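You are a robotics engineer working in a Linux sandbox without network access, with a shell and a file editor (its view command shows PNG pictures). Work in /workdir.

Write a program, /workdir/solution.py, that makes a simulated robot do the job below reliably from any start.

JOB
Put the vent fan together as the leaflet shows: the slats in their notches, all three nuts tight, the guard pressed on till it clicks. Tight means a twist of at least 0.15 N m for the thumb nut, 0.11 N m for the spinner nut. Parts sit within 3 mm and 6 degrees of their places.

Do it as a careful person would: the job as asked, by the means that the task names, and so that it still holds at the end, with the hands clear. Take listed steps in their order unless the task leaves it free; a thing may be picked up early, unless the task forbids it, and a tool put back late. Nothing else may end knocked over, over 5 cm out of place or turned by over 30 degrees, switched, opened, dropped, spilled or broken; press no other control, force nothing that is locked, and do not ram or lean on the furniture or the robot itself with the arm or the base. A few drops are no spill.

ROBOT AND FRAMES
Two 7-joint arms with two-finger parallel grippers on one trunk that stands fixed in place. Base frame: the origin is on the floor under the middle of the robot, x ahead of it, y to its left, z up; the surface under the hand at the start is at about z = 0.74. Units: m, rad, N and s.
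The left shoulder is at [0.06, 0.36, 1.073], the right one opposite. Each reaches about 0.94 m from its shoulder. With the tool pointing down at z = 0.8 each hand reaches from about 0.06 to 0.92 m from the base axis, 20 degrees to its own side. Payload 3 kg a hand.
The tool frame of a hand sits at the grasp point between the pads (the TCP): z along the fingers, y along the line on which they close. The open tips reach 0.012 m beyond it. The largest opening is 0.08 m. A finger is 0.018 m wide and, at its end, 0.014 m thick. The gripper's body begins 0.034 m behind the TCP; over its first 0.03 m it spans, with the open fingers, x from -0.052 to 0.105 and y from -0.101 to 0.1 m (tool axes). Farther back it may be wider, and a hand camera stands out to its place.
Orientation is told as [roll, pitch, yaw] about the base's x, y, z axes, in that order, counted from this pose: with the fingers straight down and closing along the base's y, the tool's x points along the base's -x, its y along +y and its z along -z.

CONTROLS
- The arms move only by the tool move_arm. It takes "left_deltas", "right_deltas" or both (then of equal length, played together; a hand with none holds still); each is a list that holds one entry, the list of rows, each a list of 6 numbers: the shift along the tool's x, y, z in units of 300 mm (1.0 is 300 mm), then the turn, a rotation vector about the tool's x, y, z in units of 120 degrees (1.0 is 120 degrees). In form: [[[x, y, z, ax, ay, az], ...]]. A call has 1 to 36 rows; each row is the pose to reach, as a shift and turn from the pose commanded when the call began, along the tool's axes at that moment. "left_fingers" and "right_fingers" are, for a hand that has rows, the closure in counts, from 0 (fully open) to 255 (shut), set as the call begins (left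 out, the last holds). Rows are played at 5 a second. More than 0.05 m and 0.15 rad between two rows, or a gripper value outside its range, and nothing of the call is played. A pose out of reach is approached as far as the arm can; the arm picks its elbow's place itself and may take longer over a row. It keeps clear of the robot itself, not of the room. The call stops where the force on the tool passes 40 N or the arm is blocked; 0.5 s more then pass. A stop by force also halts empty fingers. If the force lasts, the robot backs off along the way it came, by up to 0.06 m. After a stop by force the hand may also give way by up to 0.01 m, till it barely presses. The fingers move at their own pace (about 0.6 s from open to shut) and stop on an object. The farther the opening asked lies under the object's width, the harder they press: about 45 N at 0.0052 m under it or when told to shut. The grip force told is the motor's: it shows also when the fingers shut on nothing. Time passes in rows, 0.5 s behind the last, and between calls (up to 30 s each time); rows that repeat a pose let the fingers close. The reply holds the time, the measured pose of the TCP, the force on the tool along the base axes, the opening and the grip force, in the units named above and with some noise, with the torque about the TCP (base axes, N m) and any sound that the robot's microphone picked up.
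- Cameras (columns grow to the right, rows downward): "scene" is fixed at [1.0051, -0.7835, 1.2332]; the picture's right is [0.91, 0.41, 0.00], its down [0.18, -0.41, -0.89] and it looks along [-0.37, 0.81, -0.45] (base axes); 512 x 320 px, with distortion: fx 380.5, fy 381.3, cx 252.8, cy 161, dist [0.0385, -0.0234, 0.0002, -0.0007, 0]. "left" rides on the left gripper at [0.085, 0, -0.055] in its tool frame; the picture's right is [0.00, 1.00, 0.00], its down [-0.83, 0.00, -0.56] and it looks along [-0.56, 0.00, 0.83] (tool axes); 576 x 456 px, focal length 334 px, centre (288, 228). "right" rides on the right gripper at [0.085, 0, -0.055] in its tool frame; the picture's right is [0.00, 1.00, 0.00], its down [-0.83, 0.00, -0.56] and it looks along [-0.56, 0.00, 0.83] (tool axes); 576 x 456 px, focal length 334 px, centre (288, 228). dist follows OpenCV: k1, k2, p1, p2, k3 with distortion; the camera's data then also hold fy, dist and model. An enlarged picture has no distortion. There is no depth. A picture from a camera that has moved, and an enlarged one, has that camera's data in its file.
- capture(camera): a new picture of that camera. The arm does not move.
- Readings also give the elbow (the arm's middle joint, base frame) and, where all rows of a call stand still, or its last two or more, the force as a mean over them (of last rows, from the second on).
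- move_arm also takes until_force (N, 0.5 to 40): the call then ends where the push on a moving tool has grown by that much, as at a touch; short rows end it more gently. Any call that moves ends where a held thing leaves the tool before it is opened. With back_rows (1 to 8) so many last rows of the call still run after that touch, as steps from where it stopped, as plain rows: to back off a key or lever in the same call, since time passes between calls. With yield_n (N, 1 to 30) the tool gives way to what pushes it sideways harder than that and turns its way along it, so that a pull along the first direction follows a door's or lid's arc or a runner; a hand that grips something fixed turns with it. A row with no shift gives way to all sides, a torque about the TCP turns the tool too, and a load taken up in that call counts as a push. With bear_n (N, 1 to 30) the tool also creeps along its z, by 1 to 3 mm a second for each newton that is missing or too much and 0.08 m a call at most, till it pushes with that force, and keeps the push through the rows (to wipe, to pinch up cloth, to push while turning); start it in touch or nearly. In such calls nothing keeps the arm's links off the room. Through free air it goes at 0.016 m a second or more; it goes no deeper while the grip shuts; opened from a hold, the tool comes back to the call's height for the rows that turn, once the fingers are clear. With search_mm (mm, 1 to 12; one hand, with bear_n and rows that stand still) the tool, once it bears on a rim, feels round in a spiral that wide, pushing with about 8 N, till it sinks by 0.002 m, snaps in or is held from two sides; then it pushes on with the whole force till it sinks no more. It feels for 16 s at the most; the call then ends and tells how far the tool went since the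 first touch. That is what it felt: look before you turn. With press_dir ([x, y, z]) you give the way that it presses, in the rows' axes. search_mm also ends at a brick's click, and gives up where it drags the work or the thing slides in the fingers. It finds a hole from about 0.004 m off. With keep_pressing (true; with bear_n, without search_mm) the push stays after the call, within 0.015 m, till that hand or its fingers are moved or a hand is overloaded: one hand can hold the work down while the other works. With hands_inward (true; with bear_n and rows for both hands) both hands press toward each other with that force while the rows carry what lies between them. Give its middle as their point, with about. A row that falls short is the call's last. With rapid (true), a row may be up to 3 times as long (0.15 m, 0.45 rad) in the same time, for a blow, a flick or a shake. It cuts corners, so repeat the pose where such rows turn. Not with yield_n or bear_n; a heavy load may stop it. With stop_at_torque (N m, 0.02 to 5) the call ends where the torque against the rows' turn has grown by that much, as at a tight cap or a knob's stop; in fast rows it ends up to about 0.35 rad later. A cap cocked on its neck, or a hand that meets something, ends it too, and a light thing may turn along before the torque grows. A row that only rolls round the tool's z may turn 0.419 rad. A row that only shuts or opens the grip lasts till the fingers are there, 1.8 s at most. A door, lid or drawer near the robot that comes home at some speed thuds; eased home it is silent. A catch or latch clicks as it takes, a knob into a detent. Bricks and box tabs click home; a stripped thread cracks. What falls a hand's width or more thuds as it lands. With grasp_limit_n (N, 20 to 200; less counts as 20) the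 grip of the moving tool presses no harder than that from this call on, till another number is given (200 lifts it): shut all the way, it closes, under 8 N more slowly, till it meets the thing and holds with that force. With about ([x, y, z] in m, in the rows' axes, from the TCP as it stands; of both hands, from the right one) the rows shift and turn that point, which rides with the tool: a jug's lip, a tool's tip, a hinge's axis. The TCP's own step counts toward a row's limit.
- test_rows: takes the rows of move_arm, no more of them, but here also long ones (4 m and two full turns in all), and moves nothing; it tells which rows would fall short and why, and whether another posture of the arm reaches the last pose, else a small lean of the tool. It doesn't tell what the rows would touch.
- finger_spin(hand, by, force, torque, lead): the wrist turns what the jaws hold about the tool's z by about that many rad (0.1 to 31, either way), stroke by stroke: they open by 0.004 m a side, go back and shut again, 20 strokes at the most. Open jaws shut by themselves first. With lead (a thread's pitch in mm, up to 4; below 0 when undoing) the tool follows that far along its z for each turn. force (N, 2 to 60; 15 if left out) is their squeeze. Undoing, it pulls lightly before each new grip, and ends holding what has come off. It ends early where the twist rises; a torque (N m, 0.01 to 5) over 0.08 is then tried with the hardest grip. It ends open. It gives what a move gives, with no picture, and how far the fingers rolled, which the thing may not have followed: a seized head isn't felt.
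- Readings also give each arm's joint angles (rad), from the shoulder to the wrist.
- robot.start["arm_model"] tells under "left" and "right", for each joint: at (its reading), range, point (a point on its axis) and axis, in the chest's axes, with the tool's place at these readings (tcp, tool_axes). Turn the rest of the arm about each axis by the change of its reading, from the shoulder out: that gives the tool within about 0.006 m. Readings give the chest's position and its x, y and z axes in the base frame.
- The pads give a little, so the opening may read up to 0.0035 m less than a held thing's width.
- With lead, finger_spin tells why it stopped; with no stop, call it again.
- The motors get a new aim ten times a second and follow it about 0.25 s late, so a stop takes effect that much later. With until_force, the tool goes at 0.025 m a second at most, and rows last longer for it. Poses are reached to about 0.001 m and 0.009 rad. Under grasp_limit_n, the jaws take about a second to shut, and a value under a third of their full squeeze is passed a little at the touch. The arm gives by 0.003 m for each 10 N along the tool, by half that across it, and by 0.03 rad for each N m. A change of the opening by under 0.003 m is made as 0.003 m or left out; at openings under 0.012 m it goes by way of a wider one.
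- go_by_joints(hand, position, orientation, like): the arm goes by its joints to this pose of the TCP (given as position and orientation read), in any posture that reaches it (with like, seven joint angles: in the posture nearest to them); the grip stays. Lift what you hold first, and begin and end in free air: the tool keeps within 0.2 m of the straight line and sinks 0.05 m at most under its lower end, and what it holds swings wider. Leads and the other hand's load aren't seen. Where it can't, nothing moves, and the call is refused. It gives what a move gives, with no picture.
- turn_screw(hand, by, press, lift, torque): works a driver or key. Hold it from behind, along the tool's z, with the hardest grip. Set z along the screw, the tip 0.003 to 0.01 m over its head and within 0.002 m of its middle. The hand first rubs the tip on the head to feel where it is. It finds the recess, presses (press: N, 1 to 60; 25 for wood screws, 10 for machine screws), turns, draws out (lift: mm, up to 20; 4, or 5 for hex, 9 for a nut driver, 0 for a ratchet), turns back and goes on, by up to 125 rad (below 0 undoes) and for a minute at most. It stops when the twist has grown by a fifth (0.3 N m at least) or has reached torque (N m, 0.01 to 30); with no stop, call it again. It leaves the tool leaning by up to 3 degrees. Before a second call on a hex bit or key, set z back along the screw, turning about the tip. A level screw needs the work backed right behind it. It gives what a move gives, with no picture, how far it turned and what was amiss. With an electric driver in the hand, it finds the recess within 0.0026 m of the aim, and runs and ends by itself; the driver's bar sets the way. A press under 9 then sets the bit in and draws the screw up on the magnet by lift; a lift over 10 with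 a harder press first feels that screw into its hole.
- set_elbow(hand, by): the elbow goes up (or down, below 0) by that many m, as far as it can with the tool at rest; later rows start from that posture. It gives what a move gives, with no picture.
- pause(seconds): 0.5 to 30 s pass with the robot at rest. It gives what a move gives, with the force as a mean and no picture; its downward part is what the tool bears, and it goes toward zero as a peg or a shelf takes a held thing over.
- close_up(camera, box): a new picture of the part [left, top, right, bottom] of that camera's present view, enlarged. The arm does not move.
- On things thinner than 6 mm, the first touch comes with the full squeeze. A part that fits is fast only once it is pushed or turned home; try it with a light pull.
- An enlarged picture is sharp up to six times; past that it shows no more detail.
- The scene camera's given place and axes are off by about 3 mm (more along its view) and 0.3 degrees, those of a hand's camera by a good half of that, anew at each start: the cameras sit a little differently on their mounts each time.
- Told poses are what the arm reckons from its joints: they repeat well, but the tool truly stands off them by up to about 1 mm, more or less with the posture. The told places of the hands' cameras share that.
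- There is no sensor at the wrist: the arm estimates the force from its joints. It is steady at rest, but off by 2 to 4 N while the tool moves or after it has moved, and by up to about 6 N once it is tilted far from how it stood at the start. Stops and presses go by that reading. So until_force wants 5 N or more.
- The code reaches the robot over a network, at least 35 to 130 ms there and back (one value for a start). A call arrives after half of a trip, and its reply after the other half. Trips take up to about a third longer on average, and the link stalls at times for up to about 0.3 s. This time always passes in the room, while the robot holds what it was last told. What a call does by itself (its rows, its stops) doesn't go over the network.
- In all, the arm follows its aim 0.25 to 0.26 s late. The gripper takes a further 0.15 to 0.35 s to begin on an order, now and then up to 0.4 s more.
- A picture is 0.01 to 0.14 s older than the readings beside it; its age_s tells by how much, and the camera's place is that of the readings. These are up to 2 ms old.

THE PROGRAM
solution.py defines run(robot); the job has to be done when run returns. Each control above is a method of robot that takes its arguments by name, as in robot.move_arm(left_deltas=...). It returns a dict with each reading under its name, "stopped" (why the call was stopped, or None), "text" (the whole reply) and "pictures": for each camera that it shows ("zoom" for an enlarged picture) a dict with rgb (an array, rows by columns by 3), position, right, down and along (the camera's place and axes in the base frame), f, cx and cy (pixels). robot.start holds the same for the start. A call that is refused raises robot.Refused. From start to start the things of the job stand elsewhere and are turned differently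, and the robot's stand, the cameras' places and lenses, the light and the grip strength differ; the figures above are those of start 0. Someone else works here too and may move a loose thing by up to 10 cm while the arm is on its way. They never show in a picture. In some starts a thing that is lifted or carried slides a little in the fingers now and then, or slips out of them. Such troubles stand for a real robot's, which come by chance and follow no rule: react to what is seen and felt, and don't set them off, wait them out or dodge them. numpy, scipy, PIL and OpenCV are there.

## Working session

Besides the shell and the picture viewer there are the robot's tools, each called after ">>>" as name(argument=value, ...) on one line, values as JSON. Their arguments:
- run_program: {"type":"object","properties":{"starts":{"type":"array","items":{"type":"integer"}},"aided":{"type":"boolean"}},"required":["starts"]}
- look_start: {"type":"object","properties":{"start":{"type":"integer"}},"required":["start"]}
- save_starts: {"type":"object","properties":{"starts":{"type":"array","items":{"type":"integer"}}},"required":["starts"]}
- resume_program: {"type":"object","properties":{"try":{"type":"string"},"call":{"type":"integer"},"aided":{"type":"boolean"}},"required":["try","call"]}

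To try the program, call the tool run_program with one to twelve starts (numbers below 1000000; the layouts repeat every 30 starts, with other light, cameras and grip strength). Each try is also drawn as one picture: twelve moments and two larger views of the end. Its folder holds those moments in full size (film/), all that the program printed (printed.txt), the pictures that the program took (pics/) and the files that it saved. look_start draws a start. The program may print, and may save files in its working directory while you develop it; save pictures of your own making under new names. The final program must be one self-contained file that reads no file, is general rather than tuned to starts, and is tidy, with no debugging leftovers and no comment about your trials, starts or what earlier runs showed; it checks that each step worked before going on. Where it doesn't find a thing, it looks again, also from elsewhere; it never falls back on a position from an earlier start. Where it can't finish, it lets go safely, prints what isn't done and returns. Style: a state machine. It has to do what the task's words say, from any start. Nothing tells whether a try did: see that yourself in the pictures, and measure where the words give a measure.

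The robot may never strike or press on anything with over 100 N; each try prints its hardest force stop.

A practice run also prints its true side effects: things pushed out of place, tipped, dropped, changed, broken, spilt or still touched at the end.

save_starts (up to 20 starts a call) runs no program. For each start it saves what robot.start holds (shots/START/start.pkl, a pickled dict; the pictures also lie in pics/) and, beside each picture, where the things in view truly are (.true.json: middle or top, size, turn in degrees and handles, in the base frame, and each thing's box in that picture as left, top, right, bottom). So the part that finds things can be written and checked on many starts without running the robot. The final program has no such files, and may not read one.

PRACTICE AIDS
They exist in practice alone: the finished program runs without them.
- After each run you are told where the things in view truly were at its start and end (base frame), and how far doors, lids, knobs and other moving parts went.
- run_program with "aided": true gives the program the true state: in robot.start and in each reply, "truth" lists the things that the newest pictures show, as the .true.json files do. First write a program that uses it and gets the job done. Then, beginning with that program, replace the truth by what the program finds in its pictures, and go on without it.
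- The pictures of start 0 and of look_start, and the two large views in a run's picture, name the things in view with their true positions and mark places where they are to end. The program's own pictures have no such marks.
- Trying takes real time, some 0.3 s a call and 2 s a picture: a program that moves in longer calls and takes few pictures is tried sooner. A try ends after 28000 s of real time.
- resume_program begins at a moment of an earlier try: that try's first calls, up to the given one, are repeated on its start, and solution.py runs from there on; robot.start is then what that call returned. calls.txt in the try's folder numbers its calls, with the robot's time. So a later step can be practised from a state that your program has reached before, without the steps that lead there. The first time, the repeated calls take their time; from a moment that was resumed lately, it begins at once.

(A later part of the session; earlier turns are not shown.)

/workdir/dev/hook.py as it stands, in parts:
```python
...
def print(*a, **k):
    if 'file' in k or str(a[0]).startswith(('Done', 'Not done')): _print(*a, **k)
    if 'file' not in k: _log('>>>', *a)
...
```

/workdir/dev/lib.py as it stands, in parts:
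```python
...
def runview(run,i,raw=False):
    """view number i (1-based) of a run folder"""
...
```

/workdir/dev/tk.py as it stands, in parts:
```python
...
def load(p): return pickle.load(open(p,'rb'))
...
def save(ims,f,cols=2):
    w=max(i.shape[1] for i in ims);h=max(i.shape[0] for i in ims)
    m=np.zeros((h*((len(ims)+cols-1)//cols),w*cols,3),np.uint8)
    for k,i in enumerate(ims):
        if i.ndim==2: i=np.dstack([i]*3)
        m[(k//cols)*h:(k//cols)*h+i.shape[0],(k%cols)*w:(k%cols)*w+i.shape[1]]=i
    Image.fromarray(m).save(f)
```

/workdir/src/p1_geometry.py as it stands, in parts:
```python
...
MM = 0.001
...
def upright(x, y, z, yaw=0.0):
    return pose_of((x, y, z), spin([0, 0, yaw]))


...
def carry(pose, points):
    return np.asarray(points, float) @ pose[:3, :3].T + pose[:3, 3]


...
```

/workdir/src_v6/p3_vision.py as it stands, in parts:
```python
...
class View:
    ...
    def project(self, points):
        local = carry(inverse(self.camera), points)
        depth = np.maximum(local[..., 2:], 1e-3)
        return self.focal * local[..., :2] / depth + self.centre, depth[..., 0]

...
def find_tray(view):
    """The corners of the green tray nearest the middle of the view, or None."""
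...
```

```bash
cd /workdir && cat src/p3_vision.py; ls runs | tail -12; ls runs/045_start139; cat dev/hook.py
```

```text
# ---------------------------------------------------------------- seeing

ALONG = unit(np.array([85.0, 0.0, -125.0]))
MOUNT = pose_of((-0.085, 0.0, 0.055), np.c_[(0, 1, 0), np.cross(ALONG, (0, 1, 0)), ALONG])
TRAY_GREEN = np.array([68.7, 85.0, 71.3])
CHROMA_GAIN = 2.0
FAINTEST_EDGE, FAINTEST_PAINT = 0.012, 0.2
CELL = 2 * MM
DIRECTIONS = 12
ASKEW = (0.01, 0.01, 0.01, 0.3, 0.3, 0.1)


def ramp(value, none, full):
    return np.clip((value - none) / (full - none), 0, 1)


class View:
    """A hand camera's picture with the poses of hand and camera; balance holds the gains that undo its colour cast."""

    def __init__(self, picture, place, opening, mount, balance):
        told = np.c_[picture["right"], picture["down"], picture["along"]]
        self.hand = pose_of(place, Rotation.from_matrix(told @ MOUNT[:3, :3].T).as_matrix())
        self.camera = self.hand @ mount
        self.focal, self.centre = picture["f"], np.array([picture["cx"], picture["cy"]]) - 0.5
        self.rgb = np.asarray(picture["rgb"])[..., :3]
        self.fingers = finger_shape(opening)
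        self.colours = self.colour_maps(np.float32(np.minimum(self.rgb * balance, 255)))
        light = self.rgb.astype(np.float32)
        grey = light.mean(2, keepdims=True)
        self.tones = cv2.GaussianBlur(grey + CHROMA_GAIN * cv2.GaussianBlur(light - grey, (0, 0), 0.7), (0, 0), 0.7)

    def project(self, points):
        local = carry(inverse(self.camera), points)
        depth = np.maximum(local[..., 2:], 1e-3)
        return self.focal * local[..., :2] / depth + self.centre, depth[..., 0]

    def contains(self, pixels, border=3):
        return ((pixels > border) & (pixels < np.array(self.rgb.shape[1::-1]) - 1 - border)).all(-1)

    def sees(self, points, others=()):
        """Which points lie in the picture, clear of the fingers and of other (shape, pose) pairs."""
        seen = self.contains(self.project(points)[0])
        for shape, pose in [(self.fingers, self.hand), *others]:
            back = inverse(pose)
            seen &= ~shape.hides(carry(back, self.camera[:3, 3]), carry(back, points), 0.7 * MM)
        return seen

    @staticmethod
    def sample(image, pixels):
        pixels = pixels.astype(np.float32)
        return cv2.remap(image, pixels[..., 0], pixels[..., 1], cv2.INTER_LINEAR, borderMode=cv2.BORDER_REPLICATE)

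    @staticmethod
    def colour_maps(rgb):
        """How well each pixel has each colour, from 0 to 1."""
        red, green, blue = np.moveaxis(cv2.GaussianBlur(rgb, (0, 0), 0.7), 2, 0)
        light = (red + green + blue) / 3 + 10
        warmth, tint = (red - blue) / light / 0.03, (green - (red + blue) / 2) / light / 0.03
        neutral = ramp(np.abs(tint), 3.5, 2)
        return {"green": ramp(tint, 2.5, 4.5) * ramp(warmth, -11, -7),
                "teal": ramp(tint, 1.5, 3) * ramp(warmth, -4, -7),
                "orange": ramp(tint, -5, -3) * ramp(warmth, 12, 16),
                "red": ramp(tint, -1.5, -4),
                "grey": neutral * ramp(warmth, 1.2, -0.6) * ramp(light, 60, 90) * ramp(light, 258, 240),
                "slate": neutral * ramp(warmth + light / 40, 7, 5.2),
                "white": neutral * ramp(warmth, 10, 6) * ramp(light, 100, 150),
                "black": neutral * ramp(light, 160, 120)}

    def painted(self, shape, pose, others=()):
        """How well the thing's coloured spots are borne out; those out of sight don't count."""
        match = 1.0
        for colour, spots in shape.spots:
            points = carry(pose, spots)
            seen = self.sees(points, others) & ~shape.hides(carry(inverse(pose), self.camera[:3, 3]), spots, -1 * MM)
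            if seen.any():
                match = min(match, self.sample(self.colours[colour], self.project(points[seen])[0][None]).mean())
        return match

    def flatten(self, image, xs, ys, z):
        """The image as a map of the level plane at height z, and where it covers that plane."""
        pixels = self.project(np.stack(np.broadcast_arrays(xs[:, None], ys[None], z), -1))[0]
        return self.sample(image, pixels), self.contains(pixels)

    def edge_maps(self, xs, ys, z):
        """For each direction, how clearly an edge runs across it on the level plane at height z."""
        tones, covered = self.flatten(self.tones, xs, ys, z)
        along_x, along_y = np.gradient(cv2.GaussianBlur(tones, (0, 0), 0.6), axis=(0, 1))
        doubled = ((along_x + 1j * along_y) ** 2).mean(2)
        strength = covered * ramp(np.sqrt(np.abs(doubled)) / (tones.mean(2) + 25), 0.008, 0.04)
        doubled /= np.abs(doubled) + 1e-6
        turns = np.exp(-2j * np.pi * np.arange(DIRECTIONS) / DIRECTIONS)
        return [cv2.dilate(np.float32(strength * ramp((doubled * turn).real, 0.4, 0.9)), None) for turn in turns]

    def edges(self, shape, pose, reach, others=()):
        """Looks across each visible model edge, up to reach (m) either way, for the picture's edge."""
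        eye = carry(inverse(pose), self.camera[:3, 3])
        outline, tangents = shape.outline(eye)
        points = carry(pose, outline)
        keep = self.sees(points, others) & ~shape.hides(eye, outline, -0.15 * MM)
        if not keep.any():
            return None
        points = points[keep]
        pixels, depth = self.project(points)
        along = self.project(points + 1e-4 * tangents[keep] @ pose[:3, :3].T)[0] - pixels
        along /= np.linalg.norm(along, axis=1, keepdims=True) + 1e-12
        across = along[:, ::-1] * (-1, 1)
        scale = self.focal / depth
        span = np.maximum(reach * scale, 2.0)
        steps = np.arange(-np.ceil(span.max()) - 1.5, np.ceil(span.max()) + 1.6, 0.5)
        lines = pixels[:, None] + steps[None, :, None] * across[:, None]
        width = np.clip(0.3 * shape.spacing * MM * scale, 0.7, 3.0)[:, None, None] * along[:, None]
        profile = sum(self.sample(self.tones, lines + side * width) for side in (-1, 0, 1)) / 3
        slope = np.linalg.norm(profile[:, 2:] - profile[:, :-2], axis=2) / np.sqrt(3)
        before, here, after, steps = slope[:, :-2], slope[:, 1:-1], slope[:, 2:], steps[2:-2]
        contrast = here / (profile[:, 2:-2].mean(2) + 25)
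        peaks = (here >= before) & (here > after) & (contrast > FAINTEST_EDGE) & (np.abs(steps) <= span[:, None])
        merit = peaks * np.sqrt(np.minimum(contrast, 0.25)) * np.exp(-(steps / span[:, None]) ** 2)
        rows, best = np.arange(len(points)), merit.argmax(1)
        before, here, after = before[rows, best], here[rows, best], after[rows, best]
        offset = steps[best] + 0.25 * (after - before) / np.maximum(2 * here - before - after, 1e-6)
        weight = peaks[rows, best] * np.minimum(contrast[rows, best] / 0.06, 1.0)
        weight = weight / (1 + (offset / np.maximum(0.35 * span, 0.8)) ** 2)
        # How the offset, in pixels, changes as the point moves.
        local = np.c_[across, -(across * (pixels - self.centre)).sum(1) / self.focal] * scale[:, None]
        return {"points": points, "tangents": tangents[keep], "offset": offset, "weight": weight, "scale": scale,
                "found": peaks[rows, best], "gain": local @ self.camera[:3, :3].T}


def fit(shape, guess, views, spread, reach=3 * MM, others=(), prior=None):
    """Moves a pose till the model's edges lie on the pictures' edges.

    spread gives how far the pose may lie off the prior: shifts along and turns about the base's axes.
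    Returns the pose and its support: the share of the model's visible edges that the pictures bear out,
    as the geometric mean over those along its x and those along its y.
    """
    pose, prior = guess.copy(), guess if prior is None else prior
    stiffness = 1 / np.square(spread)
    for span in np.r_[np.geomspace(reach, 0.4 * MM, 7), [0.4 * MM] * 2]:
        error = np.r_[prior[:3, 3] - pose[:3, 3], Rotation.from_matrix(prior[:3, :3] @ pose[:3, :3].T).as_rotvec()]
        normal, pull, hits, ways = np.diag(stiffness), stiffness * error, [], []
        for view in views:
            edges = view.edges(shape, pose, span, others)
            if edges is None:
                continue
            rows = np.c_[edges["gain"], np.cross(edges["points"] - pose[:3, 3], edges["gain"])]
            weight = edges["weight"] / (1 + (0.25 * MM * edges["scale"]) ** 2)
            normal = normal + rows.T @ (rows * weight[:, None])
            pull = pull + rows.T @ (weight * edges["offset"])
            hits.extend(edges["found"] & (np.abs(edges["offset"]) < np.maximum(0.35 * MM * edges["scale"], 0.8)))
            ways.extend(edges["tangents"][:, :2] ** 2 + 0.02)
        if len(hits) < 12:
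            return guess, 0.0
        step = np.linalg.solve(normal, pull)
        pose = pose_of(pose[:3, 3] + step[:3], spin(step[3:]) @ pose[:3, :3])
    return pose, np.sqrt(np.prod(np.dot(hits, ways) / np.sum(ways, axis=0)))


def best_fit(shape, guesses, views, spread, **options):
    """The best of the fits from several guesses; a very good one ends the search."""
    best = guesses[0], 0.0
    for guess in guesses:
        if best[1] < 0.85:
            best = max(best, fit(shape, guess, views, spread, **options), key=lambda pair: pair[1])
    return best


def candidates(shape, view, centre, radius, floor, count, attitude=np.eye(4)):
    """Rough poses of a thing that lies in this attitude about a place, the likeliest first."""
    chosen = np.linspace(0, len(shape.points) - 1, 70).astype(int)
    points, tangents = carry(attitude, shape.points[chosen]), shape.tangents[chosen] @ attitude[:3, :3].T
    patches = [(colour, carry(attitude, spots)) for colour, spots in shape.spots]
    extent = np.linalg.norm(np.vstack([points, *(spots for _, spots in patches)])[:, :2], axis=1).max()
    margin, size = int(extent / CELL) + 2, 2 * int(radius / CELL) + 1
    axis = (np.arange(2 * (size + 2 * margin)) / 2 - size // 2 - margin) * CELL
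    xs, ys = centre[0] + axis, centre[1] + axis
    heights = np.round(points[:, 2] / MM)
    edges = {z: [m[::2, ::2].copy() for m in view.edge_maps(xs, ys, floor + z * MM)] for z in set(heights)}
    paints = [np.multiply(*view.flatten(view.colours[colour], xs[::2], ys[::2], floor + spots[:, 2].mean()))
              for colour, spots in patches]

    def mean_at(maps, places):
        cells = np.round(places[:, :2] / CELL).astype(int) + margin
        return sum(m[i:i + size, j:j + size] for m, (i, j) in zip(maps, cells)) / len(cells)

    best, best_yaw = np.zeros((size, size), np.float32), np.zeros((size, size))
    for yaw in np.arange(0, max(shape.period, 1e-6), 1.5 * CELL / extent):
        turn = upright(0, 0, 0, yaw)
        across = np.arctan2(tangents[:, 1], tangents[:, 0]) + yaw + np.pi / 2
        bins = np.round(across / np.pi * DIRECTIONS).astype(int) % DIRECTIONS
        score = mean_at([edges[z][b] for z, b in zip(heights, bins)], carry(turn, points))
        for paint, (_, spots) in zip(paints, patches):
            score *= 0.2 + 0.8 * np.minimum(mean_at([paint] * len(spots), carry(turn, spots)) / 0.7, 1)
        best_yaw[score > best] = yaw
        best = np.maximum(best, score)
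    poses = []
    while len(poses) < count and best.max() > 0.25:
        i, j = np.unravel_index(best.argmax(), best.shape)
        poses.append(upright(xs[2 * (i + margin)], ys[2 * (j + margin)], floor, best_yaw[i, j]) @ attitude)
        best[max(i - 3, 0):i + 4, max(j - 3, 0):j + 4] = 0
    return poses


def lying(shape, rise=0.1 * MM):
    """The spread for fit of a thing that lies level."""
    return 0.01, 0.01, rise, 1e-6, 1e-6, 0.1 if shape.period else 1e-6


def best_of(shape, views, fits, least, spacing):
    """Those (pose, support) pairs that have the thing's colours and no better one beside them, the best first."""
    found = []
    for pose, support in sorted(fits, key=lambda pair: -pair[1]):
        distances = [np.linalg.norm(shape.middle(pose) - shape.middle(other)) for other, _ in found]
        if support > least and min(distances, default=1) > spacing:
            if max(view.painted(shape, pose) for view in views) > FAINTEST_PAINT:
                found.append((pose, support))
    return found


def find(shape, view, centre, radius, floor, count=4):
    """The upright things of this shape about a place, as (pose, support), the best borne out first."""
    fits = [fit(shape, guess, [view], lying(shape)) for guess in candidates(shape, view, centre, radius, floor, count)]
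    return best_of(shape, [view], fits, 0.5, 20 * MM)


def find_askew(shape, views, centre, radius, floors):
    """Like find, for things that may lie anyhow at any of these heights; it takes views from two places.

    Few edges show of a thing that lies overturned, so its support counts a little less.
    """
    middle, fits = pose_of(shape.middle(np.eye(4))), []
    for attitude in shape.attitudes:
        tried = [fit(shape, guess, views, ASKEW, 5 * MM) for floor in floors for view in views
                 for guess in candidates(shape, view, centre, radius, floor, 6, attitude)]
        for lean, count in ((14 * DEG, 10), (6 * DEG, 5)):
            turns = np.r_[ring(lean, 0, 4), np.outer((-8, 0, 8), (0, 0, DEG))]
            tried += [fit(shape, pose @ middle @ pose_of(axes=spin(turn)) @ inverse(middle), views, ASKEW, 5 * MM)
                      for pose, _ in best_of(shape, views, tried, 0.2, 5 * MM)[:count] for turn in turns]
        fits += [(pose, support - 0.06 * overturned(pose)) for pose, support in tried]
    return best_of(shape, views, fits, 0.7, 12 * MM)


def find_tray(view):
    """The corners of the green tray nearest the middle of the view, or None."""
    xs, ys = np.arange(0.3, 1.0, CELL), view.hand[1, 3] + np.arange(-0.4, 0.4, CELL)
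    green = np.multiply(*view.flatten(view.colours["green"], xs, ys, TRAY_RIM)) > 0.5
    patches = cv2.morphologyEx(np.uint8(green), cv2.MORPH_OPEN, np.ones((2, 2)))
    outlines = [cv2.convexHull(c) for c in cv2.findContours(patches, cv2.RETR_EXTERNAL, cv2.CHAIN_APPROX_SIMPLE)[0]]
    largest = max(outlines, key=cv2.contourArea, default=None)
    if largest is None or not 0.055 < cv2.contourArea(largest) * CELL ** 2 < 0.095:
        return None
    return cv2.boxPoints(cv2.minAreaRect(largest))[:, ::-1] * CELL + (xs[0], ys[0])


def find_balance(view, corners):
    """The gains for red, green and blue that give the tray its own colour."""
    xs, ys = np.linspace(corners.min(0), corners.max(0), 60).T
    green = np.multiply(*view.flatten(view.colours["green"], xs, ys, TRAY_FLOOR)) > 0.5
    gains = TRAY_GREEN / view.flatten(view.rgb, xs, ys, TRAY_FLOOR)[0][green].mean(0)
    return gains / gains.min()


def find_leaflet(views, limit):
    """A pose on the leaflet's foot, facing forward: the foremost long white edge behind a limit; or None."""
    xs, ys = np.arange(0.25, limit + 0.05, MM), np.arange(-0.45, 0.45, MM)
    edges = np.max([view.edge_maps(xs, ys, TABLE)[0] * view.flatten(view.colours["white"], xs - 3 * MM, ys, TABLE)[0]
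                    for view in views], axis=0)
    edges[xs > limit] = 0
    slants = np.arange(-0.15, 0.15, 0.005)
    lengths = np.array([View.sample(edges, np.stack(np.broadcast_arrays(
        np.arange(len(ys)), np.arange(len(xs))[:, None] - slant * ys / MM), -1)).sum(1) * MM for slant in slants])
    long = np.flatnonzero(lengths.max(0) > 0.22)
    if not len(long):
        return None
    lengths[:, :max(long[-1] - 8, 0)] = 0
    slant, row = np.unravel_index(lengths.argmax(), lengths.shape)
    return upright(xs[row], 0, TABLE, slants[slant])


def find_mount(view):
    """How the camera sits on the hand, from where it sees the fully open fingers; and the support."""
    view.fingers = Shape(1)
    shifts = [MOUNT[:3, :3] @ (0, down, along) for down in (-2, 0, 2) for along in (-7, -3.5, 0, 3.5, 7)]
    fits = [fit(PADS, view.hand @ pose_of(shift * MM), [view], [3 * MM] * 3 + [0.0025] * 3, prior=view.hand)
            for shift in shifts]
    hand, support = max(fits, key=lambda pair: pair[1])
    return inverse(hand) @ view.camera, support
044_start128
044_start129
045_start130
045_start131
045_start132
045_start133
045_start134
045_start135
045_start136
045_start138
045_start139
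045_start141
calls.txt
film
film.png
log.txt
pics
printed.txt
solution.py
views.pkl


# ---- development wrapper
import pickle as _pk, time as _tm, traceback as _tb
_T0 = _tm.time(); _LOG = open('log.txt', 'w'); _VIEWS = []; _SEEN = {}
def _log(*a): print(*a, file=_LOG, flush=True)
def _sh(T): return ' '.join(f'{x:.1f}' for x in np.r_[T[:3, 3] * 1000, Rotation.from_matrix(T[:3, :3]).as_euler('xyz', degrees=True)])
def _nm(shape): return next((k for k, v in globals().items() if v is shape), '?')
class _Logged:
    def __init__(s, r): s.r = r; s.start = r.start; s.Refused = r.Refused; s.n = 0; s.pics = 0; s.truth(r.start)
    def truth(s, r):
        for t in r.get('truth') or []:
            key = (tuple(t['centre']), t['yaw'], t['tilt'], tuple(t['foot_top_z']))
            if key not in _SEEN.setdefault(t['name'], set()):
                _SEEN[t['name']].add(key); _log('      TRUTH', t['name'], t['centre'], t['yaw'], t['tilt'], t['foot_top_z'])
    def __getattr__(s, name):
        def call(**k):
            r = getattr(s.r, name)(**k); s.n += 1
            if name in ('capture', 'close_up'): s.pics += 1; _log(f'#{s.n} PIC {s.pics}', k); s.truth(r); return r
            if name == 'test_rows': return r
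            h = k.get('hand') or ('left' if 'left_deltas' in k else 'right')
            extra = [l[:200] for l in r['text'].split('\n') if not l.startswith(('left_', 'right_', 'chest', 'time_s', 'left joints', 'right joints', 'stops so far', 'truth'))]
            o = {a: b for a, b in k.items() if not a.endswith('deltas') and a != 'hand'}
            rows = len((k.get(h + '_deltas') or [[]])[0])
            _log(f"#{s.n} {name[:6]} {h[0].upper()} t={r['time_s']} n={rows} {o or ''} p={np.round(np.array(r[h+'_position'])*1000,1).tolist()} o={np.degrees(r[h+'_orientation']).round(1).tolist()} F={r[h+'_ft_force']} Tz={r[h+'_ft_torque'][2]} j={r[h+'_joint angles'][:3]} w={_tm.time()-_T0:.0f} op={r[h+'_opening']*1000:.1f} g={r[h+'_gripper_force']} {extra or ''}")
            s.truth(r)
            return r
        return call
_depth = [0]
_fit, _find, _vinit = fit, find, View.__init__
def fit(shape, guess, views, spread, *a, **k):
    T, q = _fit(shape, guess, views, spread, *a, **k)
    if not _depth[0]: _log(f'   fit {_nm(shape)} v={[v.index for v in views]} {_sh(T)} q={q:.2f} moved={np.round((T[:3,3]-guess[:3,3])*1e3,1)}')
    return T, q
def find(shape, view, *a, **k):
    _depth[0] += 1; r = _find(shape, view, *a, **k); _depth[0] -= 1
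    _log(f'   find {_nm(shape)} v={view.index}', *[f'[{_sh(T)} q={q:.2f}]' for T, q in r])
    return r
_askew = find_askew
def find_askew(shape, views, *a, **k):
    _depth[0] += 1; r = _askew(shape, views, *a, **k); _depth[0] -= 1
    _log(f'   askew {_nm(shape)} v={[v.index for v in views]}', *[f'[{_sh(T)} q={q:.2f}]' for T, q in r])
    return r
_stroke = Job.stroke
def _st(self, screwing, angle, back, press=0.0):
    t = _stroke(self, screwing, angle, back, press); _log(f'   twist {angle/DEG:.0f} {t:.2f}'); return t
Job.stroke = _st
def _init(self, picture, place, opening, mount, balance):
    _vinit(self, picture, place, opening, mount, balance); self.index = len(_VIEWS) + 1
    _VIEWS.append(({k: v for k, v in picture.items() if k != 'rgb'}, place, opening, mount, balance)); _pk.dump(_VIEWS, open('views.pkl', 'wb'))
View.__init__ = _init
_print = print
def print(*a, **k):
    if 'file' in k or str(a[0]).startswith(('Done', 'Not done')): _print(*a, **k)
    if 'file' not in k: _log('>>>', *a)
_run = run
def run(robot):
    try: _run(_Logged(robot))
    except Exception: _log(_tb.format_exc()); raise
if 'Job' in globals():
    def _wrap(name):
        f = getattr(Job, name)
        def g(self, *a, **k):
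            _log('==', name); return f(self, *a, **k)
        setattr(Job, name, g)
    for _n, _f in list(vars(Job).items()):
        if callable(_f) and _f.__code__.co_argcount == 1 and _n not in ('on_spot', 'facing'): _wrap(_n)
```

```bash
cd /workdir && grep -n "== block" runs/045_start139/log.txt | head -3; awk '/== block/{c++} c>=1 && c<=2' runs/045_start139/log.txt | cut -c1-260 | grep -v twist | head -50; cat dev/lib.py | head -80; ls runs/045_start139/film
```

```text
309:== block
330:== block
768:== block
== block
#151 move_a L t=253.9 n=16 {'left_fingers': 134} p=[688.6, 219.8, 797.8] o=[-0.1, -0.1, -89.1] F=[0.1, -1.4, 1.8] Tz=-0.05 j=[-0.059, 0.71, 0.293] w=410 op=37.7 g=0.0 
#152 move_a L t=254.9 n=2  p=[688.8, 199.5, 779.6] o=[0.0, 0.2, -89.0] F=[1.4, -1.6, 0.0] Tz=-0.02 j=[-0.014, 0.759, 0.278] w=414 op=37.7 g=0.2 
#153 move_a L t=256.6 n=6 {'until_force': 7} p=[689.9, 200.0, 766.2] o=[0.1, 0.2, -89.0] F=[0.5, -0.8, 3.1] Tz=0.05 j=[-0.009, 0.789, 0.269] w=421 op=37.7 g=0.2 ["stopped in row 6 (left hand): the force on the tool changed by as much as was asked; the commande
>>> thumb_nut: the left fingers met something at the frame's corner
== recover
#154 move_a L t=258.8 n=8  p=[688.9, 199.5, 890.1] o=[0.1, 0.2, -89.0] F=[1.5, -1.4, 2.1] Tz=-0.05 j=[-0.065, 0.55, 0.346] w=427 op=37.7 g=0.1 
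#155 move_a R t=260.0 n=1 {'right_fingers': 152} p=[692.7, -6.9, 785.6] o=[-0.1, 0.0, 120.7] F=[0.1, 1.5, 1.8] Tz=0.14 j=[0.138, 1.004, 0.49] w=430 op=32.2 g=0.1 
#156 move_a R t=262.0 n=7  p=[692.0, -6.9, 890.0] o=[-0.1, 0.0, 120.7] F=[-1.1, 1.1, 0.1] Tz=0.03 j=[0.098, 0.827, 0.552] w=432 op=32.2 g=0.2 
== thumb_nut
#157 move_a L t=265.2 n=13  p=[599.6, 420.0, 1030.5] o=[-0.1, -0.1, 0.2] F=[0.3, 0.2, 1.9] Tz=-0.18 j=[-0.211, 0.028, 0.101] w=435 op=37.7 g=0.1 
#158 move_a R t=269.4 n=18  p=[641.0, 87.7, 980.6] o=[0.1, -0.3, -0.4] F=[0.1, -0.7, -0.5] Tz=0.18 j=[0.492, 0.681, 0.229] w=440 op=32.2 g=0.1 
#159 PIC 52 {'camera': 'right'}
   fit TUBE v=[52] 692.6 85.3 739.2 0.0 0.0 -44.2 q=1.00 moved=[ 1.7 -2.  -0.5]
   fit BASE v=[52] 693.0 84.5 739.2 0.0 0.0 -43.8 q=0.90 moved=[ 0.4 -0.9 -0.1]
   fit NUT v=[52] 695.0 -9.1 764.0 0.0 0.0 -43.8 q=0.95 moved=[-0.  -0.2  4.9]
   fit NUT v=[52] 694.9 -9.1 764.1 0.0 0.0 -43.8 q=0.95 moved=[-0.1 -0.2  2. ]
   fit NUT v=[52] 694.8 -9.0 764.3 0.0 0.0 -43.8 q=0.95 moved=[-0.2 -0.2 -0.9]
#160 move_a R t=274.4 n=21 {'right_fingers': 147} p=[695.0, -8.6, 809.0] o=[0.0, -0.1, 120.9] F=[-1.8, 0.2, -0.2] Tz=-0.08 j=[0.131, 0.963, 0.499] w=446 op=35.2 g=0.0 
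#161 move_a R t=276.4 n=7 {'until_force': 7} p=[695.1, -9.1, 784.1] o=[0.0, -0.1, 120.9] F=[-0.9, 1.4, 1.2] Tz=0.03 j=[0.141, 1.007, 0.482] w=448 op=35.2 g=0.1 
#162 move_a R t=277.6 n=1 {'right_fingers': 255} p=[695.0, -9.0, 784.0] o=[0.0, -0.1, 120.9] F=[-0.7, 1.6, 1.2] Tz=0.04 j=[0.143, 1.007, 0.48] w=451 op=22.2 g=32.0 
== block
#163 move_a L t=281.4 n=16 {'left_fingers': 134} p=[689.8, 217.4, 797.9] o=[0.1, 0.1, -88.7] F=[1.8, -0.7, 2.7] Tz=0.03 j=[-0.035, 0.709, 0.271] w=462 op=37.7 g=0.0 
#164 move_a L t=282.4 n=2  p=[690.1, 196.9, 779.8] o=[0.0, 0.2, -88.7] F=[1.2, -1.3, 2.3] Tz=-0.04 j=[0.005, 0.759, 0.262] w=465 op=37.7 g=0.0 
#165 move_a L t=284.2 n=6 {'until_force': 7} p=[690.5, 196.6, 758.2] o=[0.1, 0.1, -88.7] F=[0.9, -0.8, 4.9] Tz=0.0 j=[0.016, 0.806, 0.25] w=471 op=37.7 g=0.1 
#166 move_a L t=285.2 n=1 {'left_fingers': 172} p=[690.4, 196.7, 758.2] o=[0.1, 0.1, -88.7] F=[0.6, -0.8, 5.0] Tz=-0.01 j=[0.016, 0.806, 0.25] w=475 op=25.9 g=0.1 
#167 move_a R t=286.4 n=3  p=[695.2, -8.8, 783.7] o=[0.0, -0.1, 60.8] F=[-1.3, 1.1, 0.8] Tz=0.13 j=[0.274, 0.96, 0.298] w=480 op=22.2 g=32.2 
#168 move_a R t=287.6 n=1 {'right_fingers': 156} p=[695.2, -8.9, 783.8] o=[0.0, -0.1, 60.9] F=[-1.7, 0.9, 0.7] Tz=0.14 j=[0.274, 0.96, 0.298] w=483 op=31.1 g=0.0 
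#169 move_a R t=288.8 n=3  p=[694.9, -8.5, 784.1] o=[-0.1, 0.1, 121.3] F=[-1.0, -0.4, 0.5] Tz=-0.11 j=[0.152, 1.004, 0.469] w=485 op=31.1 g=0.0 
#170 move_a R t=290.0 n=1 {'right_fingers': 255} p=[695.2, -8.9, 783.9] o=[-0.1, 0.1, 121.1] F=[-1.5, -0.6, 0.5] Tz=-0.14 j=[0.152, 1.004, 0.468] w=488 op=22.2 g=32.2 
#171 move_a R t=291.2 n=3  p=[694.6, -8.9, 783.9] o=[-0.1, 0.1, 61.1] F=[-1.8, 0.6, -0.3] Tz=0.28 j=[0.264, 0.963, 0.316] w=492 op=22.2 g=31.6 
#172 move_a R t=292.7 n=1 {'right_fingers': 156} p=[694.6, -8.9, 783.9] o=[-0.1, 0.1, 61.1] F=[-1.3, 1.1, -0.3] Tz=0.25 j=[0.262, 0.963, 0.316] w=495 op=31.1 g=0.1 
#173 move_a R t=293.9 n=3  p=[695.5, -8.4, 783.7] o=[0.0, 0.1, 121.4] F=[-2.0, 1.1, 0.2] Tz=0.19 j=[0.141, 1.012, 0.485] w=496 op=31.1 g=0.2 
#174 move_a R t=295.1 n=1 {'right_fingers': 255} p=[694.6, -8.9, 783.7] o=[0.1, 0.1, 121.2] F=[-2.2, 0.4, -0.3] Tz=0.06 j=[0.141, 1.009, 0.485] w=499 op=22.2 g=32.4 
#175 move_a R t=296.2 n=3  p=[694.9, -8.7, 783.5] o=[0.1, 0.0, 61.1] F=[-2.2, -0.3, -1.1] Tz=0.14 j=[0.271, 0.962, 0.304] w=503 op=22.2 g=31.5 
#176 move_a R t=297.4 n=1 {'right_fingers': 156} p=[694.9, -8.7, 783.6] o=[0.1, 0.0, 61.2] F=[-1.4, 0.1, -1.0] Tz=0.14 j=[0.271, 0.962, 0.305] w=506 op=31.1 g=0.0 
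#177 move_a R t=298.7 n=3  p=[694.7, -9.0, 783.1] o=[0.1, 0.3, 121.3] F=[-1.6, 1.0, -0.1] Tz=0.02 j=[0.15, 1.007, 0.471] w=507 op=31.1 g=0.0 
#178 move_a R t=300.3 n=1 {'right_fingers': 255} p=[694.7, -8.9, 783.2] o=[0.1, 0.3, 121.2] F=[-1.9, 1.0, 0.0] Tz=-0.01 j=[0.152, 1.005, 0.471] w=511 op=22.2 g=32.5 
#179 move_a R t=301.5 n=3  p=[695.2, -8.7, 783.0] o=[0.0, -0.1, 61.2] F=[-0.6, -0.7, -0.6] Tz=-0.04 j=[0.262, 0.965, 0.316] w=515 op=22.2 g=31.8 
#180 move_a R t=302.7 n=1 {'right_fingers': 156} p=[695.3, -8.6, 783.3] o=[0.0, -0.1, 61.1] F=[-0.3, -0.1, -0.8] Tz=-0.01 j=[0.262, 0.965, 0.318] w=517 op=31.1 g=0.1 
#181 move_a R t=303.9 n=3  p=[695.0, -8.9, 783.2] o=[0.0, 0.2, 121.4] F=[-1.4, -0.3, -1.3] Tz=-0.16 j=[0.141, 1.011, 0.483] w=518 op=31.1 g=0.1 
#182 move_a R t=304.9 n=1 {'right_fingers': 255} p=[695.1, -8.8, 783.3] o=[0.0, 0.2, 121.2] F=[-1.7, -0.3, -1.4] Tz=-0.1 j=[0.143, 1.011, 0.482] w=520 op=22.2 g=32.2 
#183 move_a R t=306.1 n=3  p=[694.9, -8.9, 783.1] o=[0.0, 0.2, 60.9] F=[-2.0, 0.2, 0.1] Tz=0.02 j=[0.274, 0.963, 0.302] w=524 op=22.2 g=31.3 
#184 move_a R t=307.5 n=1 {'right_fingers': 156} p=[695.0, -8.9, 783.1] o=[0.0, 0.2, 61.3] F=[-0.9, 0.7, 0.2] Tz=0.0 j=[0.272, 0.963, 0.304] w=527 op=31.1 g=0.0 
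#185 move_a R t=308.7 n=3  p=[695.1, -9.1, 783.1] o=[0.1, -0.1, 121.2] F=[-1.1, 1.3, -0.8] Tz=0.08 j=[0.147, 1.009, 0.475] w=528 op=31.1 g=0.0 
#186 move_a R t=309.9 n=1 {'right_fingers': 255} p=[694.7, -8.7, 783.0] o=[0.1, -0.1, 121.1] F=[-2.2, 2.2, -0.7] Tz=0.17 j=[0.148, 1.007, 0.473] w=532 op=22.2 g=31.6 
#187 move_a R t=311.1 n=3  p=[695.0, -8.8, 782.8] o=[0.1, -0.1, 61.0] F=[-0.4, 0.4, -0.2] Tz=-0.05 j=[0.26, 0.965, 0.318] w=536 op=22.2 g=31.9 
#188 move_a R t=312.3 n=1 {'right_fingers': 156} p=[695.1, -8.8, 782.8] o=[0.1, -0.1, 61.1] F=[-0.1, 0.4, -0.2] Tz=-0.03 j=[0.26, 0.965, 0.318] w=538 op=31.1 g=0.1 
#189 move_a R t=313.4 n=3  p=[694.9, -8.9, 782.7] o=[0.1, 0.2, 121.5] F=[-1.3, 0.3, 0.3] Tz=-0.12 j=[0.141, 1.012, 0.483] w=539 op=31.1 g=0.0 
#190 move_a R t=314.6 n=1 {'right_fingers': 255} p=[694.8, -9.1, 782.4] o=[0.1, 0.1, 121.3] F=[-1.3, -0.1, 0.3] Tz=-0.11 j=[0.143, 1.012, 0.483] w=542 op=22.2 g=31.5 
import sys,glob,pickle,json,os
for _f in sorted(glob.glob('/workdir/src/p[123]*.py')): exec(compile(open(_f).read(),_f,'exec'))
sys.path.insert(0,'/workdir/dev'); import tk
def loadv(path,h,mount=None):
    p=pickle.load(open(path,'rb'))
    if 'last' in p: place,op=p['last'][h+'_position'],p['last'][h+'_opening']
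    else:
        told=np.c_[p['right'],p['down'],p['along']]; place=p['position']-told@MOUNT[:3,:3].T@MOUNT[:3,3]; op=0.08
    return View(p,place,op,MOUNT if mount is None else mount)
def overlay(v,items,k=2,crop=True,others=()):
    im=cv2.resize(v.rgb,None,fx=k,fy=k,interpolation=cv2.INTER_CUBIC); allp=[]
    for shape,pose in items:
        e=v.edges(shape,pose,0.4*MM,others)
        if e is None: continue
        px=(v.project(e['points'])[0]+0.5)*k-0.5; allp.append(px)
        ok=e['found']&(np.abs(e['offset'])<np.maximum(0.35*MM*e['scale'],0.8))
        for q,o in zip(px,ok): cv2.circle(im,(int(q[0]*16),int(q[1]*16)),14,(0,255,0) if o else (255,0,0),-1,cv2.LINE_AA,4)
    if crop and allp:
        a=np.vstack(allp);lo=np.maximum(a.min(0)-25,0).astype(int);hi=(a.max(0)+25).astype(int); im=im[lo[1]:hi[1],lo[0]:hi[0]]
    return im
def sheet(ims,f,cols=3,w=520,h=None):
    h=h or int(w*0.8); out=[]
    for i in ims:
        s=min(w/i.shape[1],h/i.shape[0]); out.append(cv2.resize(i,None,fx=s,fy=s,interpolation=cv2.INTER_AREA if s<1 else cv2.INTER_CUBIC))
    tk.save(out,f,cols)
def show(T): return np.round(np.r_[T[:3,3]*1000,Rotation.from_matrix(T[:3,:3]).as_euler('xyz',degrees=True)],2)
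def bundle(items,views,mount=None,free=(2e-3,2e-3,1e-6,4e-3,4e-3,4e-3),spread=(.01,.01,.003,1e-6,1e-6,.1)):
    """items: [shape,pose]; one camera mount for all views"""
    mount=MOUNT.copy() if mount is None else mount.copy(); m0=mount.copy(); n=len(items); p0=[it[1].copy() for it in items]
    for span in np.r_[np.geomspace(4*MM,.4*MM,10),[.4*MM]*4]:
        H=np.diag(1/np.square(np.r_[free,np.tile(spread,n)]))
        err=[np.r_[a[:3,3]-b[:3,3],Rotation.from_matrix(a[:3,:3]@b[:3,:3].T).as_rotvec()] for a,b in [(m0,mount)]+[(a,it[1]) for a,it in zip(p0,items)]]
        g=H@np.concatenate(err); res=[]
        for v in views:
            v.camera=v.hand@mount
            for i,(sh,T) in enumerate(items):
                e=v.edges(sh,T,span)
                if e is None: continue
                J=np.zeros((len(e['offset']),6+6*n))
                J[:,6+6*i:12+6*i]=np.c_[e['gain'],np.cross(e['points']-T[:3,3],e['gain'])]
                J[:,:3]=-e['gain']@v.hand[:3,:3]; J[:,3:6]=-np.cross(e['points']-v.camera[:3,3],e['gain'])@v.hand[:3,:3]
                H=H+J.T@(J*e['weight'][:,None]); g=g+J.T@(e['weight']*e['offset']); res.append(np.sqrt(np.average(e['offset']**2,weights=e['weight']+1e-9)))
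        d=np.linalg.solve(H,g)
        mount=pose_of(mount[:3,3]+d[:3],spin(d[3:6])@mount[:3,:3])
        for i,it in enumerate(items):
            s=d[6+6*i:12+6*i]; it[1]=pose_of(it[1][:3,3]+s[:3],spin(s[3:])@it[1][:3,:3])
    for v in views: v.camera=v.hand@mount
    return mount,res
def dmount(m): return np.round(np.r_[(m[:3,3]-MOUNT[:3,3])*1e3,Rotation.from_matrix(m[:3,:3]@MOUNT[:3,:3].T).as_rotvec()*1e3],2)
def groupfix(shape,obs,span=1*MM,others=()):
    """per edge group: least-squares shift (lateral, z) in mm over (view,pose) pairs"""
    out={}
    for v,T in obs:
        e=v.edges(shape,T,span,others)
        if e is None: continue
        t=shape.tangents[e['keep']]; lat=np.cross(t,[0,0,1.]); up=np.cross(lat,t); gl=e['gain']@T[:3,:3]*MM
        for g,a,b,o,w,f in zip(shape.groups[e['keep']],(gl*lat).sum(1),(gl*up).sum(1),e['offset'],e['weight'],e['found']): out.setdefault(g,[]).append((a,b,o,w,f))
    for g in sorted(out):
        a=np.array(out[g]);J=a[:,:2];w=a[:,3]
        d=np.linalg.solve(J.T@(J*w[:,None])+np.eye(2)*.5,J.T@(w*a[:,2])); l=(J[:,0]*w)@a[:,2]/((J[:,0]**2)@w+1e-9)
        P=shape.points[shape.groups==g]*1e3; t=shape.tangents[shape.groups==g][0]
        print(f'g{g} p0={np.round(P[0],1)} out={np.round(np.cross(t,[0,0,1]))} n={len(a)} found={a[:,4].mean():.2f} w={w.mean():.2f} lat,z={np.round(d,2)} latonly={l:.2f}')
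np.set_printoptions(suppress=True,linewidth=200)
def calib(v):
    f=v.fingers; r=find_mount(v); v.fingers=f; return r
def startmount(s,h):
    st=pickle.load(open(f'/workdir/shots/{s}/start.pkl','rb')); return calib(View(st['pictures'][h],st[h+'_position'],.08,MOUNT))[0]
FLAT=(.01,.01,.001,1e-6,1e-6,.1); ROUND=(.01,.01,.001,1e-6,1e-6,1e-6)
from PIL import Image
_BAL={}
def runview(run,i,raw=False):
    """view number i (1-based) of a run folder"""
    d=glob.glob(f'/workdir/runs/{run}')[0]; V=pickle.load(open(d+'/views.pkl','rb')); meta,place,op,mount,*bal=V[i-1]
    if bal: bal=bal[0]
    elif raw: bal=np.ones(3)
    else:
        k=2 if np.allclose(mount,V[1][3]) else 4
        if (d,k) not in _BAL: w=runview(run,k,True); _BAL[d,k]=find_balance(w,find_tray(w))
        bal=_BAL[d,k]
    for f in sorted(glob.glob(d+'/pics/*.json')):
00_0s.png
01_42s.png
02_69s.png
03_112s.png
04_166s.png
05_214s.png
06_300s.png
07_372s.png
08_509s.png
09_700s.png
10_779s.png
11_882s.png
```

View /workdir/runs/045_start139/film.png

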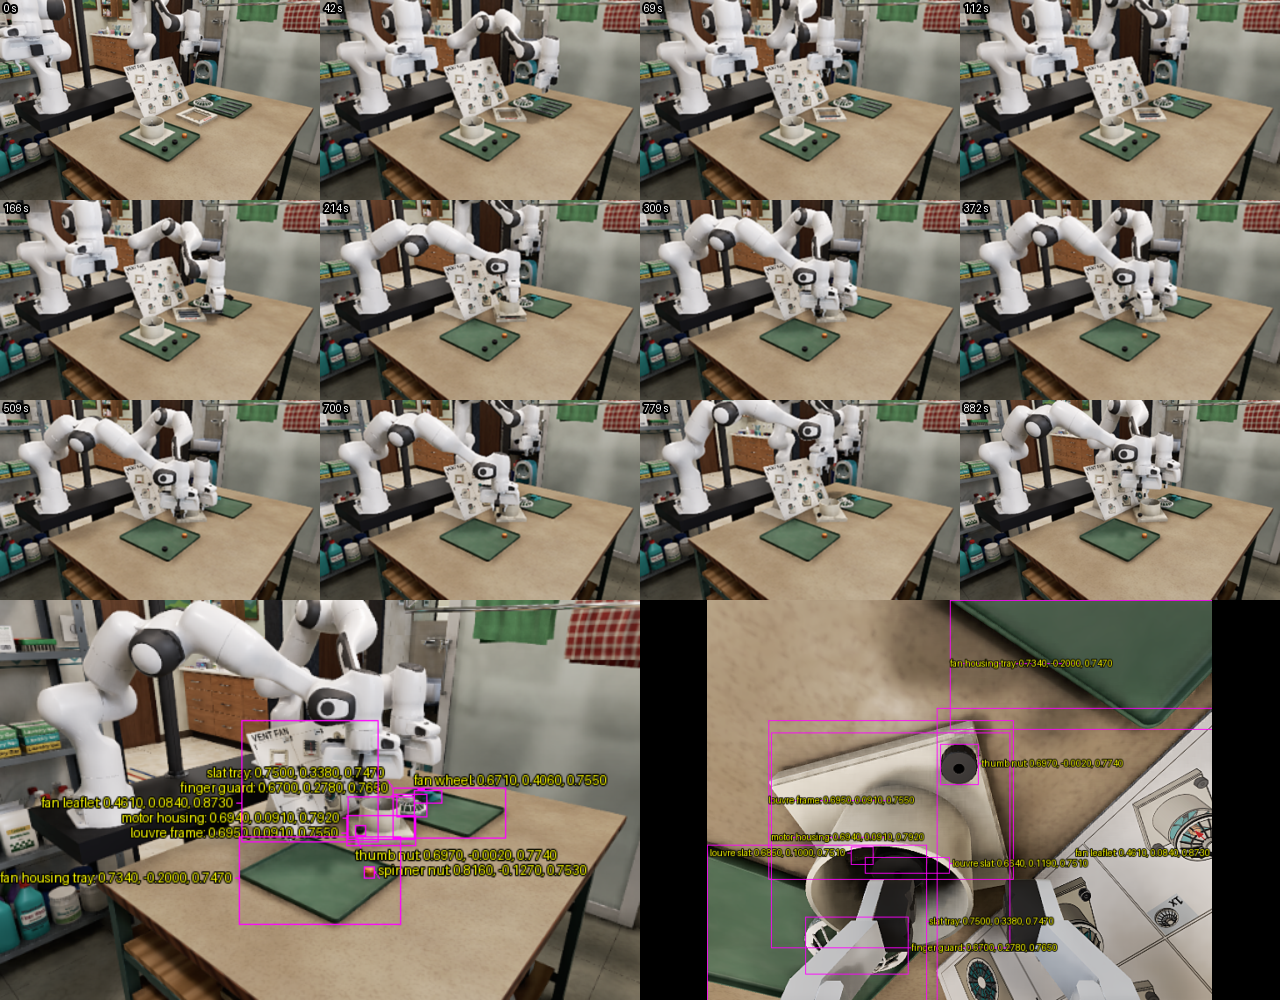

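```bash
cd /workdir && ls shots | sort -n | tr '\n' ' '; echo; python - <<'E'
import json,glob
for d in sorted(glob.glob('shots/*'),key=lambda s:int(s.split('/')[1])):
    T={}
    for f in glob.glob(d+'/pics/*.true.json'):
        j=json.load(open(f))
        for t in (j if isinstance(j,list) else j.get('things',j)):
            T[t['name']]=t
    if d.endswith('/0'): print(T['slat tray'])
    try:
        a,b=T['slat tray'],T['fan housing tray']
        print(d, a['centre'],a['size'],a['yaw'],'|',b['centre'],b['size'],b['yaw'],'| leaf',T['fan leaflet']['centre'],T['fan leaflet']['yaw'])
    except KeyError as e: print(d,e)
E
```

```text
0 1 2 3 4 5 6 7 8 9 10 11 12 13 14 30 31 32 33 34 35 36 37 38 39 40 41 42 43 44 60 61 62 63 64 
{'name': 'slat tray', 'centre': [0.641, 0.255, 0.747], 'size': [0.26, 0.3, 0.014], 'yaw': 92.0, 'tilt': 0, 'foot_top_z': [0.74, 0.754], 'box': [0, 30, 261, 284]}
shots/0 [0.641, 0.255, 0.747] [0.26, 0.3, 0.014] 92.0 | [0.64, -0.295, 0.747] [0.25, 0.28, 0.014] 90.0 | leaf [0.372, -0.037, 0.873] 89.0
shots/1 [0.69, 0.285, 0.747] [0.26, 0.3, 0.014] 90.0 | [0.69, -0.245, 0.747] [0.25, 0.28, 0.014] 90.0 | leaf [0.428, 0.026, 0.873] 90.0
shots/2 [0.596, 0.282, 0.747] [0.26, 0.3, 0.014] 85.0 | [0.59, -0.245, 0.747] [0.25, 0.28, 0.014] 90.0 | leaf [0.309, -0.007, 0.873] 90.0
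shots/3 [0.598, 0.295, 0.747] [0.26, 0.3, 0.014] 88.0 | [0.581, -0.253, 0.747] [0.25, 0.28, 0.014] 93.0 | leaf [0.315, 0.056, 0.873] 90.0
shots/4 [0.597, 0.2, 0.747] [0.26, 0.3, 0.014] 88.0 | [0.58, -0.376, 0.747] [0.25, 0.28, 0.014] 92.0 | leaf [0.318, -0.09, 0.873] 91.0
shots/5 [0.66, 0.338, 0.747] [0.26, 0.3, 0.014] 94.0 | [0.63, -0.199, 0.747] [0.25, 0.28, 0.014] 90.0 | leaf [0.374, 0.038, 0.873] 90.0
shots/6 [0.59, 0.185, 0.747] [0.26, 0.3, 0.014] 90.0 | [0.584, -0.353, 0.747] [0.25, 0.28, 0.014] 89.0 | leaf [0.316, -0.191, 0.873] 88.0
shots/7 [0.597, 0.246, 0.747] [0.26, 0.3, 0.014] 96.0 | [0.584, -0.309, 0.747] [0.25, 0.28, 0.014] 87.0 | leaf [0.309, -0.045, 0.873] 90.0
shots/8 [0.697, 0.249, 0.747] [0.26, 0.3, 0.014] 88.0 | [0.69, -0.295, 0.747] [0.25, 0.28, 0.014] 90.0 | leaf [0.418, -0.046, 0.873] 89.0
shots/9 [0.647, 0.236, 0.747] [0.26, 0.3, 0.014] 94.0 | [0.633, -0.301, 0.747] [0.25, 0.28, 0.014] 90.0 | leaf [0.366, -0.061, 0.873] 89.0
shots/10 'fan housing tray'
shots/11 [0.694, 0.284, 0.747] [0.26, 0.3, 0.014] 92.0 | [0.69, -0.256, 0.747] [0.25, 0.28, 0.014] 90.0 | leaf [0.422, 0.002, 0.873] 89.0
shots/12 'fan housing tray'
shots/13 'slat tray'
shots/14 [0.593, 0.352, 0.747] [0.26, 0.3, 0.014] 89.0 | [0.575, -0.203, 0.747] [0.25, 0.28, 0.014] 89.0 | leaf [0.307, -0.004, 0.873] 90.0
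shots/30 [0.641, 0.255, 0.747] [0.26, 0.3, 0.014] 92.0 | [0.64, -0.295, 0.747] [0.25, 0.28, 0.014] 90.0 | leaf [0.372, -0.037, 0.873] 89.0
shots/31 [0.69, 0.285, 0.747] [0.26, 0.3, 0.014] 90.0 | [0.69, -0.245, 0.747] [0.25, 0.28, 0.014] 90.0 | leaf [0.428, 0.026, 0.873] 90.0
shots/32 [0.596, 0.282, 0.747] [0.26, 0.3, 0.014] 85.0 | [0.59, -0.245, 0.747] [0.25, 0.28, 0.014] 90.0 | leaf [0.309, -0.007, 0.873] 90.0
shots/33 [0.598, 0.295, 0.747] [0.26, 0.3, 0.014] 88.0 | [0.581, -0.253, 0.747] [0.25, 0.28, 0.014] 93.0 | leaf [0.315, 0.056, 0.873] 90.0
shots/34 [0.597, 0.2, 0.747] [0.26, 0.3, 0.014] 88.0 | [0.58, -0.376, 0.747] [0.25, 0.28, 0.014] 92.0 | leaf [0.318, -0.09, 0.873] 91.0
shots/35 [0.66, 0.338, 0.747] [0.26, 0.3, 0.014] 94.0 | [0.63, -0.199, 0.747] [0.25, 0.28, 0.014] 90.0 | leaf [0.374, 0.038, 0.873] 90.0
shots/36 [0.59, 0.185, 0.747] [0.26, 0.3, 0.014] 90.0 | [0.584, -0.353, 0.747] [0.25, 0.28, 0.014] 89.0 | leaf [0.316, -0.191, 0.873] 88.0
shots/37 [0.597, 0.246, 0.747] [0.26, 0.3, 0.014] 96.0 | [0.584, -0.309, 0.747] [0.25, 0.28, 0.014] 87.0 | leaf [0.309, -0.045, 0.873] 90.0
shots/38 [0.697, 0.249, 0.747] [0.26, 0.3, 0.014] 88.0 | [0.69, -0.295, 0.747] [0.25, 0.28, 0.014] 90.0 | leaf [0.418, -0.046, 0.873] 89.0
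shots/39 [0.647, 0.236, 0.747] [0.26, 0.3, 0.014] 94.0 | [0.633, -0.301, 0.747] [0.25, 0.28, 0.014] 90.0 | leaf [0.366, -0.061, 0.873] 89.0
shots/40 [0.748, 0.326, 0.747] [0.26, 0.3, 0.014] 85.0 | [0.732, -0.214, 0.747] [0.25, 0.28, 0.014] 87.0 | leaf [0.463, 0.061, 0.873] 92.0
shots/41 [0.694, 0.284, 0.747] [0.26, 0.3, 0.014] 92.0 | [0.69, -0.256, 0.747] [0.25, 0.28, 0.014] 90.0 | leaf [0.422, 0.002, 0.873] 89.0
shots/42 [0.759, 0.246, 0.747] [0.26, 0.3, 0.014] 90.0 | [0.738, -0.297, 0.747] [0.25, 0.28, 0.014] 90.0 | leaf [0.467, -0.058, 0.873] 91.0
shots/43 [0.758, 0.251, 0.747] [0.26, 0.3, 0.014] 94.0 | [0.727, -0.317, 0.747] [0.25, 0.28, 0.014] 91.0 | leaf [0.461, -0.022, 0.873] 90.0
shots/44 [0.593, 0.352, 0.747] [0.26, 0.3, 0.014] 89.0 | [0.575, -0.203, 0.747] [0.25, 0.28, 0.014] 89.0 | leaf [0.307, -0.004, 0.873] 90.0
shots/60 [0.641, 0.255, 0.747] [0.26, 0.3, 0.014] 92.0 | [0.64, -0.295, 0.747] [0.25, 0.28, 0.014] 90.0 | leaf [0.372, -0.037, 0.873] 89.0
shots/61 [0.69, 0.285, 0.747] [0.26, 0.3, 0.014] 90.0 | [0.69, -0.245, 0.747] [0.25, 0.28, 0.014] 90.0 | leaf [0.428, 0.026, 0.873] 90.0
shots/62 [0.596, 0.282, 0.747] [0.26, 0.3, 0.014] 85.0 | [0.59, -0.245, 0.747] [0.25, 0.28, 0.014] 90.0 | leaf [0.309, -0.007, 0.873] 90.0
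shots/63 [0.598, 0.295, 0.747] [0.26, 0.3, 0.014] 88.0 | [0.581, -0.253, 0.747] [0.25, 0.28, 0.014] 93.0 | leaf [0.315, 0.056, 0.873] 90.0
shots/64 [0.597, 0.2, 0.747] [0.26, 0.3, 0.014] 88.0 | [0.58, -0.376, 0.747] [0.25, 0.28, 0.014] 92.0 | leaf [0.318, -0.09, 0.873] 91.0
```

```bash
cd /workdir && python - <<'E'
exec(open('dev/lib.py').read())
v=runview('045_start139',52)
v2=runview('045_start139',1)
for k in (2,4):
    w=runview('045_start139',k); c=find_tray(w); print(np.round(c*1000))
im=cv2.resize(v.rgb,None,fx=2,fy=2,interpolation=cv2.INTER_CUBIC)
hand=upright(0.6904,0.1967,0.758,np.radians(-88.7))
for side in (-1,1):
    P=carry(hand,MM*np.array([(x,side*(19+y),-4) for x,y in ((-9,0),(9,0),(9,14),(-9,14))]))
    px=(v.project(P)[0]+0.5)*2-0.5
    cv2.polylines(im,[np.int32(px)],True,(255,0,0),1)
Image.fromarray(im).save('pics/c139.png')
E
```

```text
[[894. 209.]
 [591. 214.]
 [595. 472.]
 [898. 467.]]
[[ 594. -327.]
 [ 584.  -80.]
 [ 867.  -68.]
 [ 877. -316.]]
```

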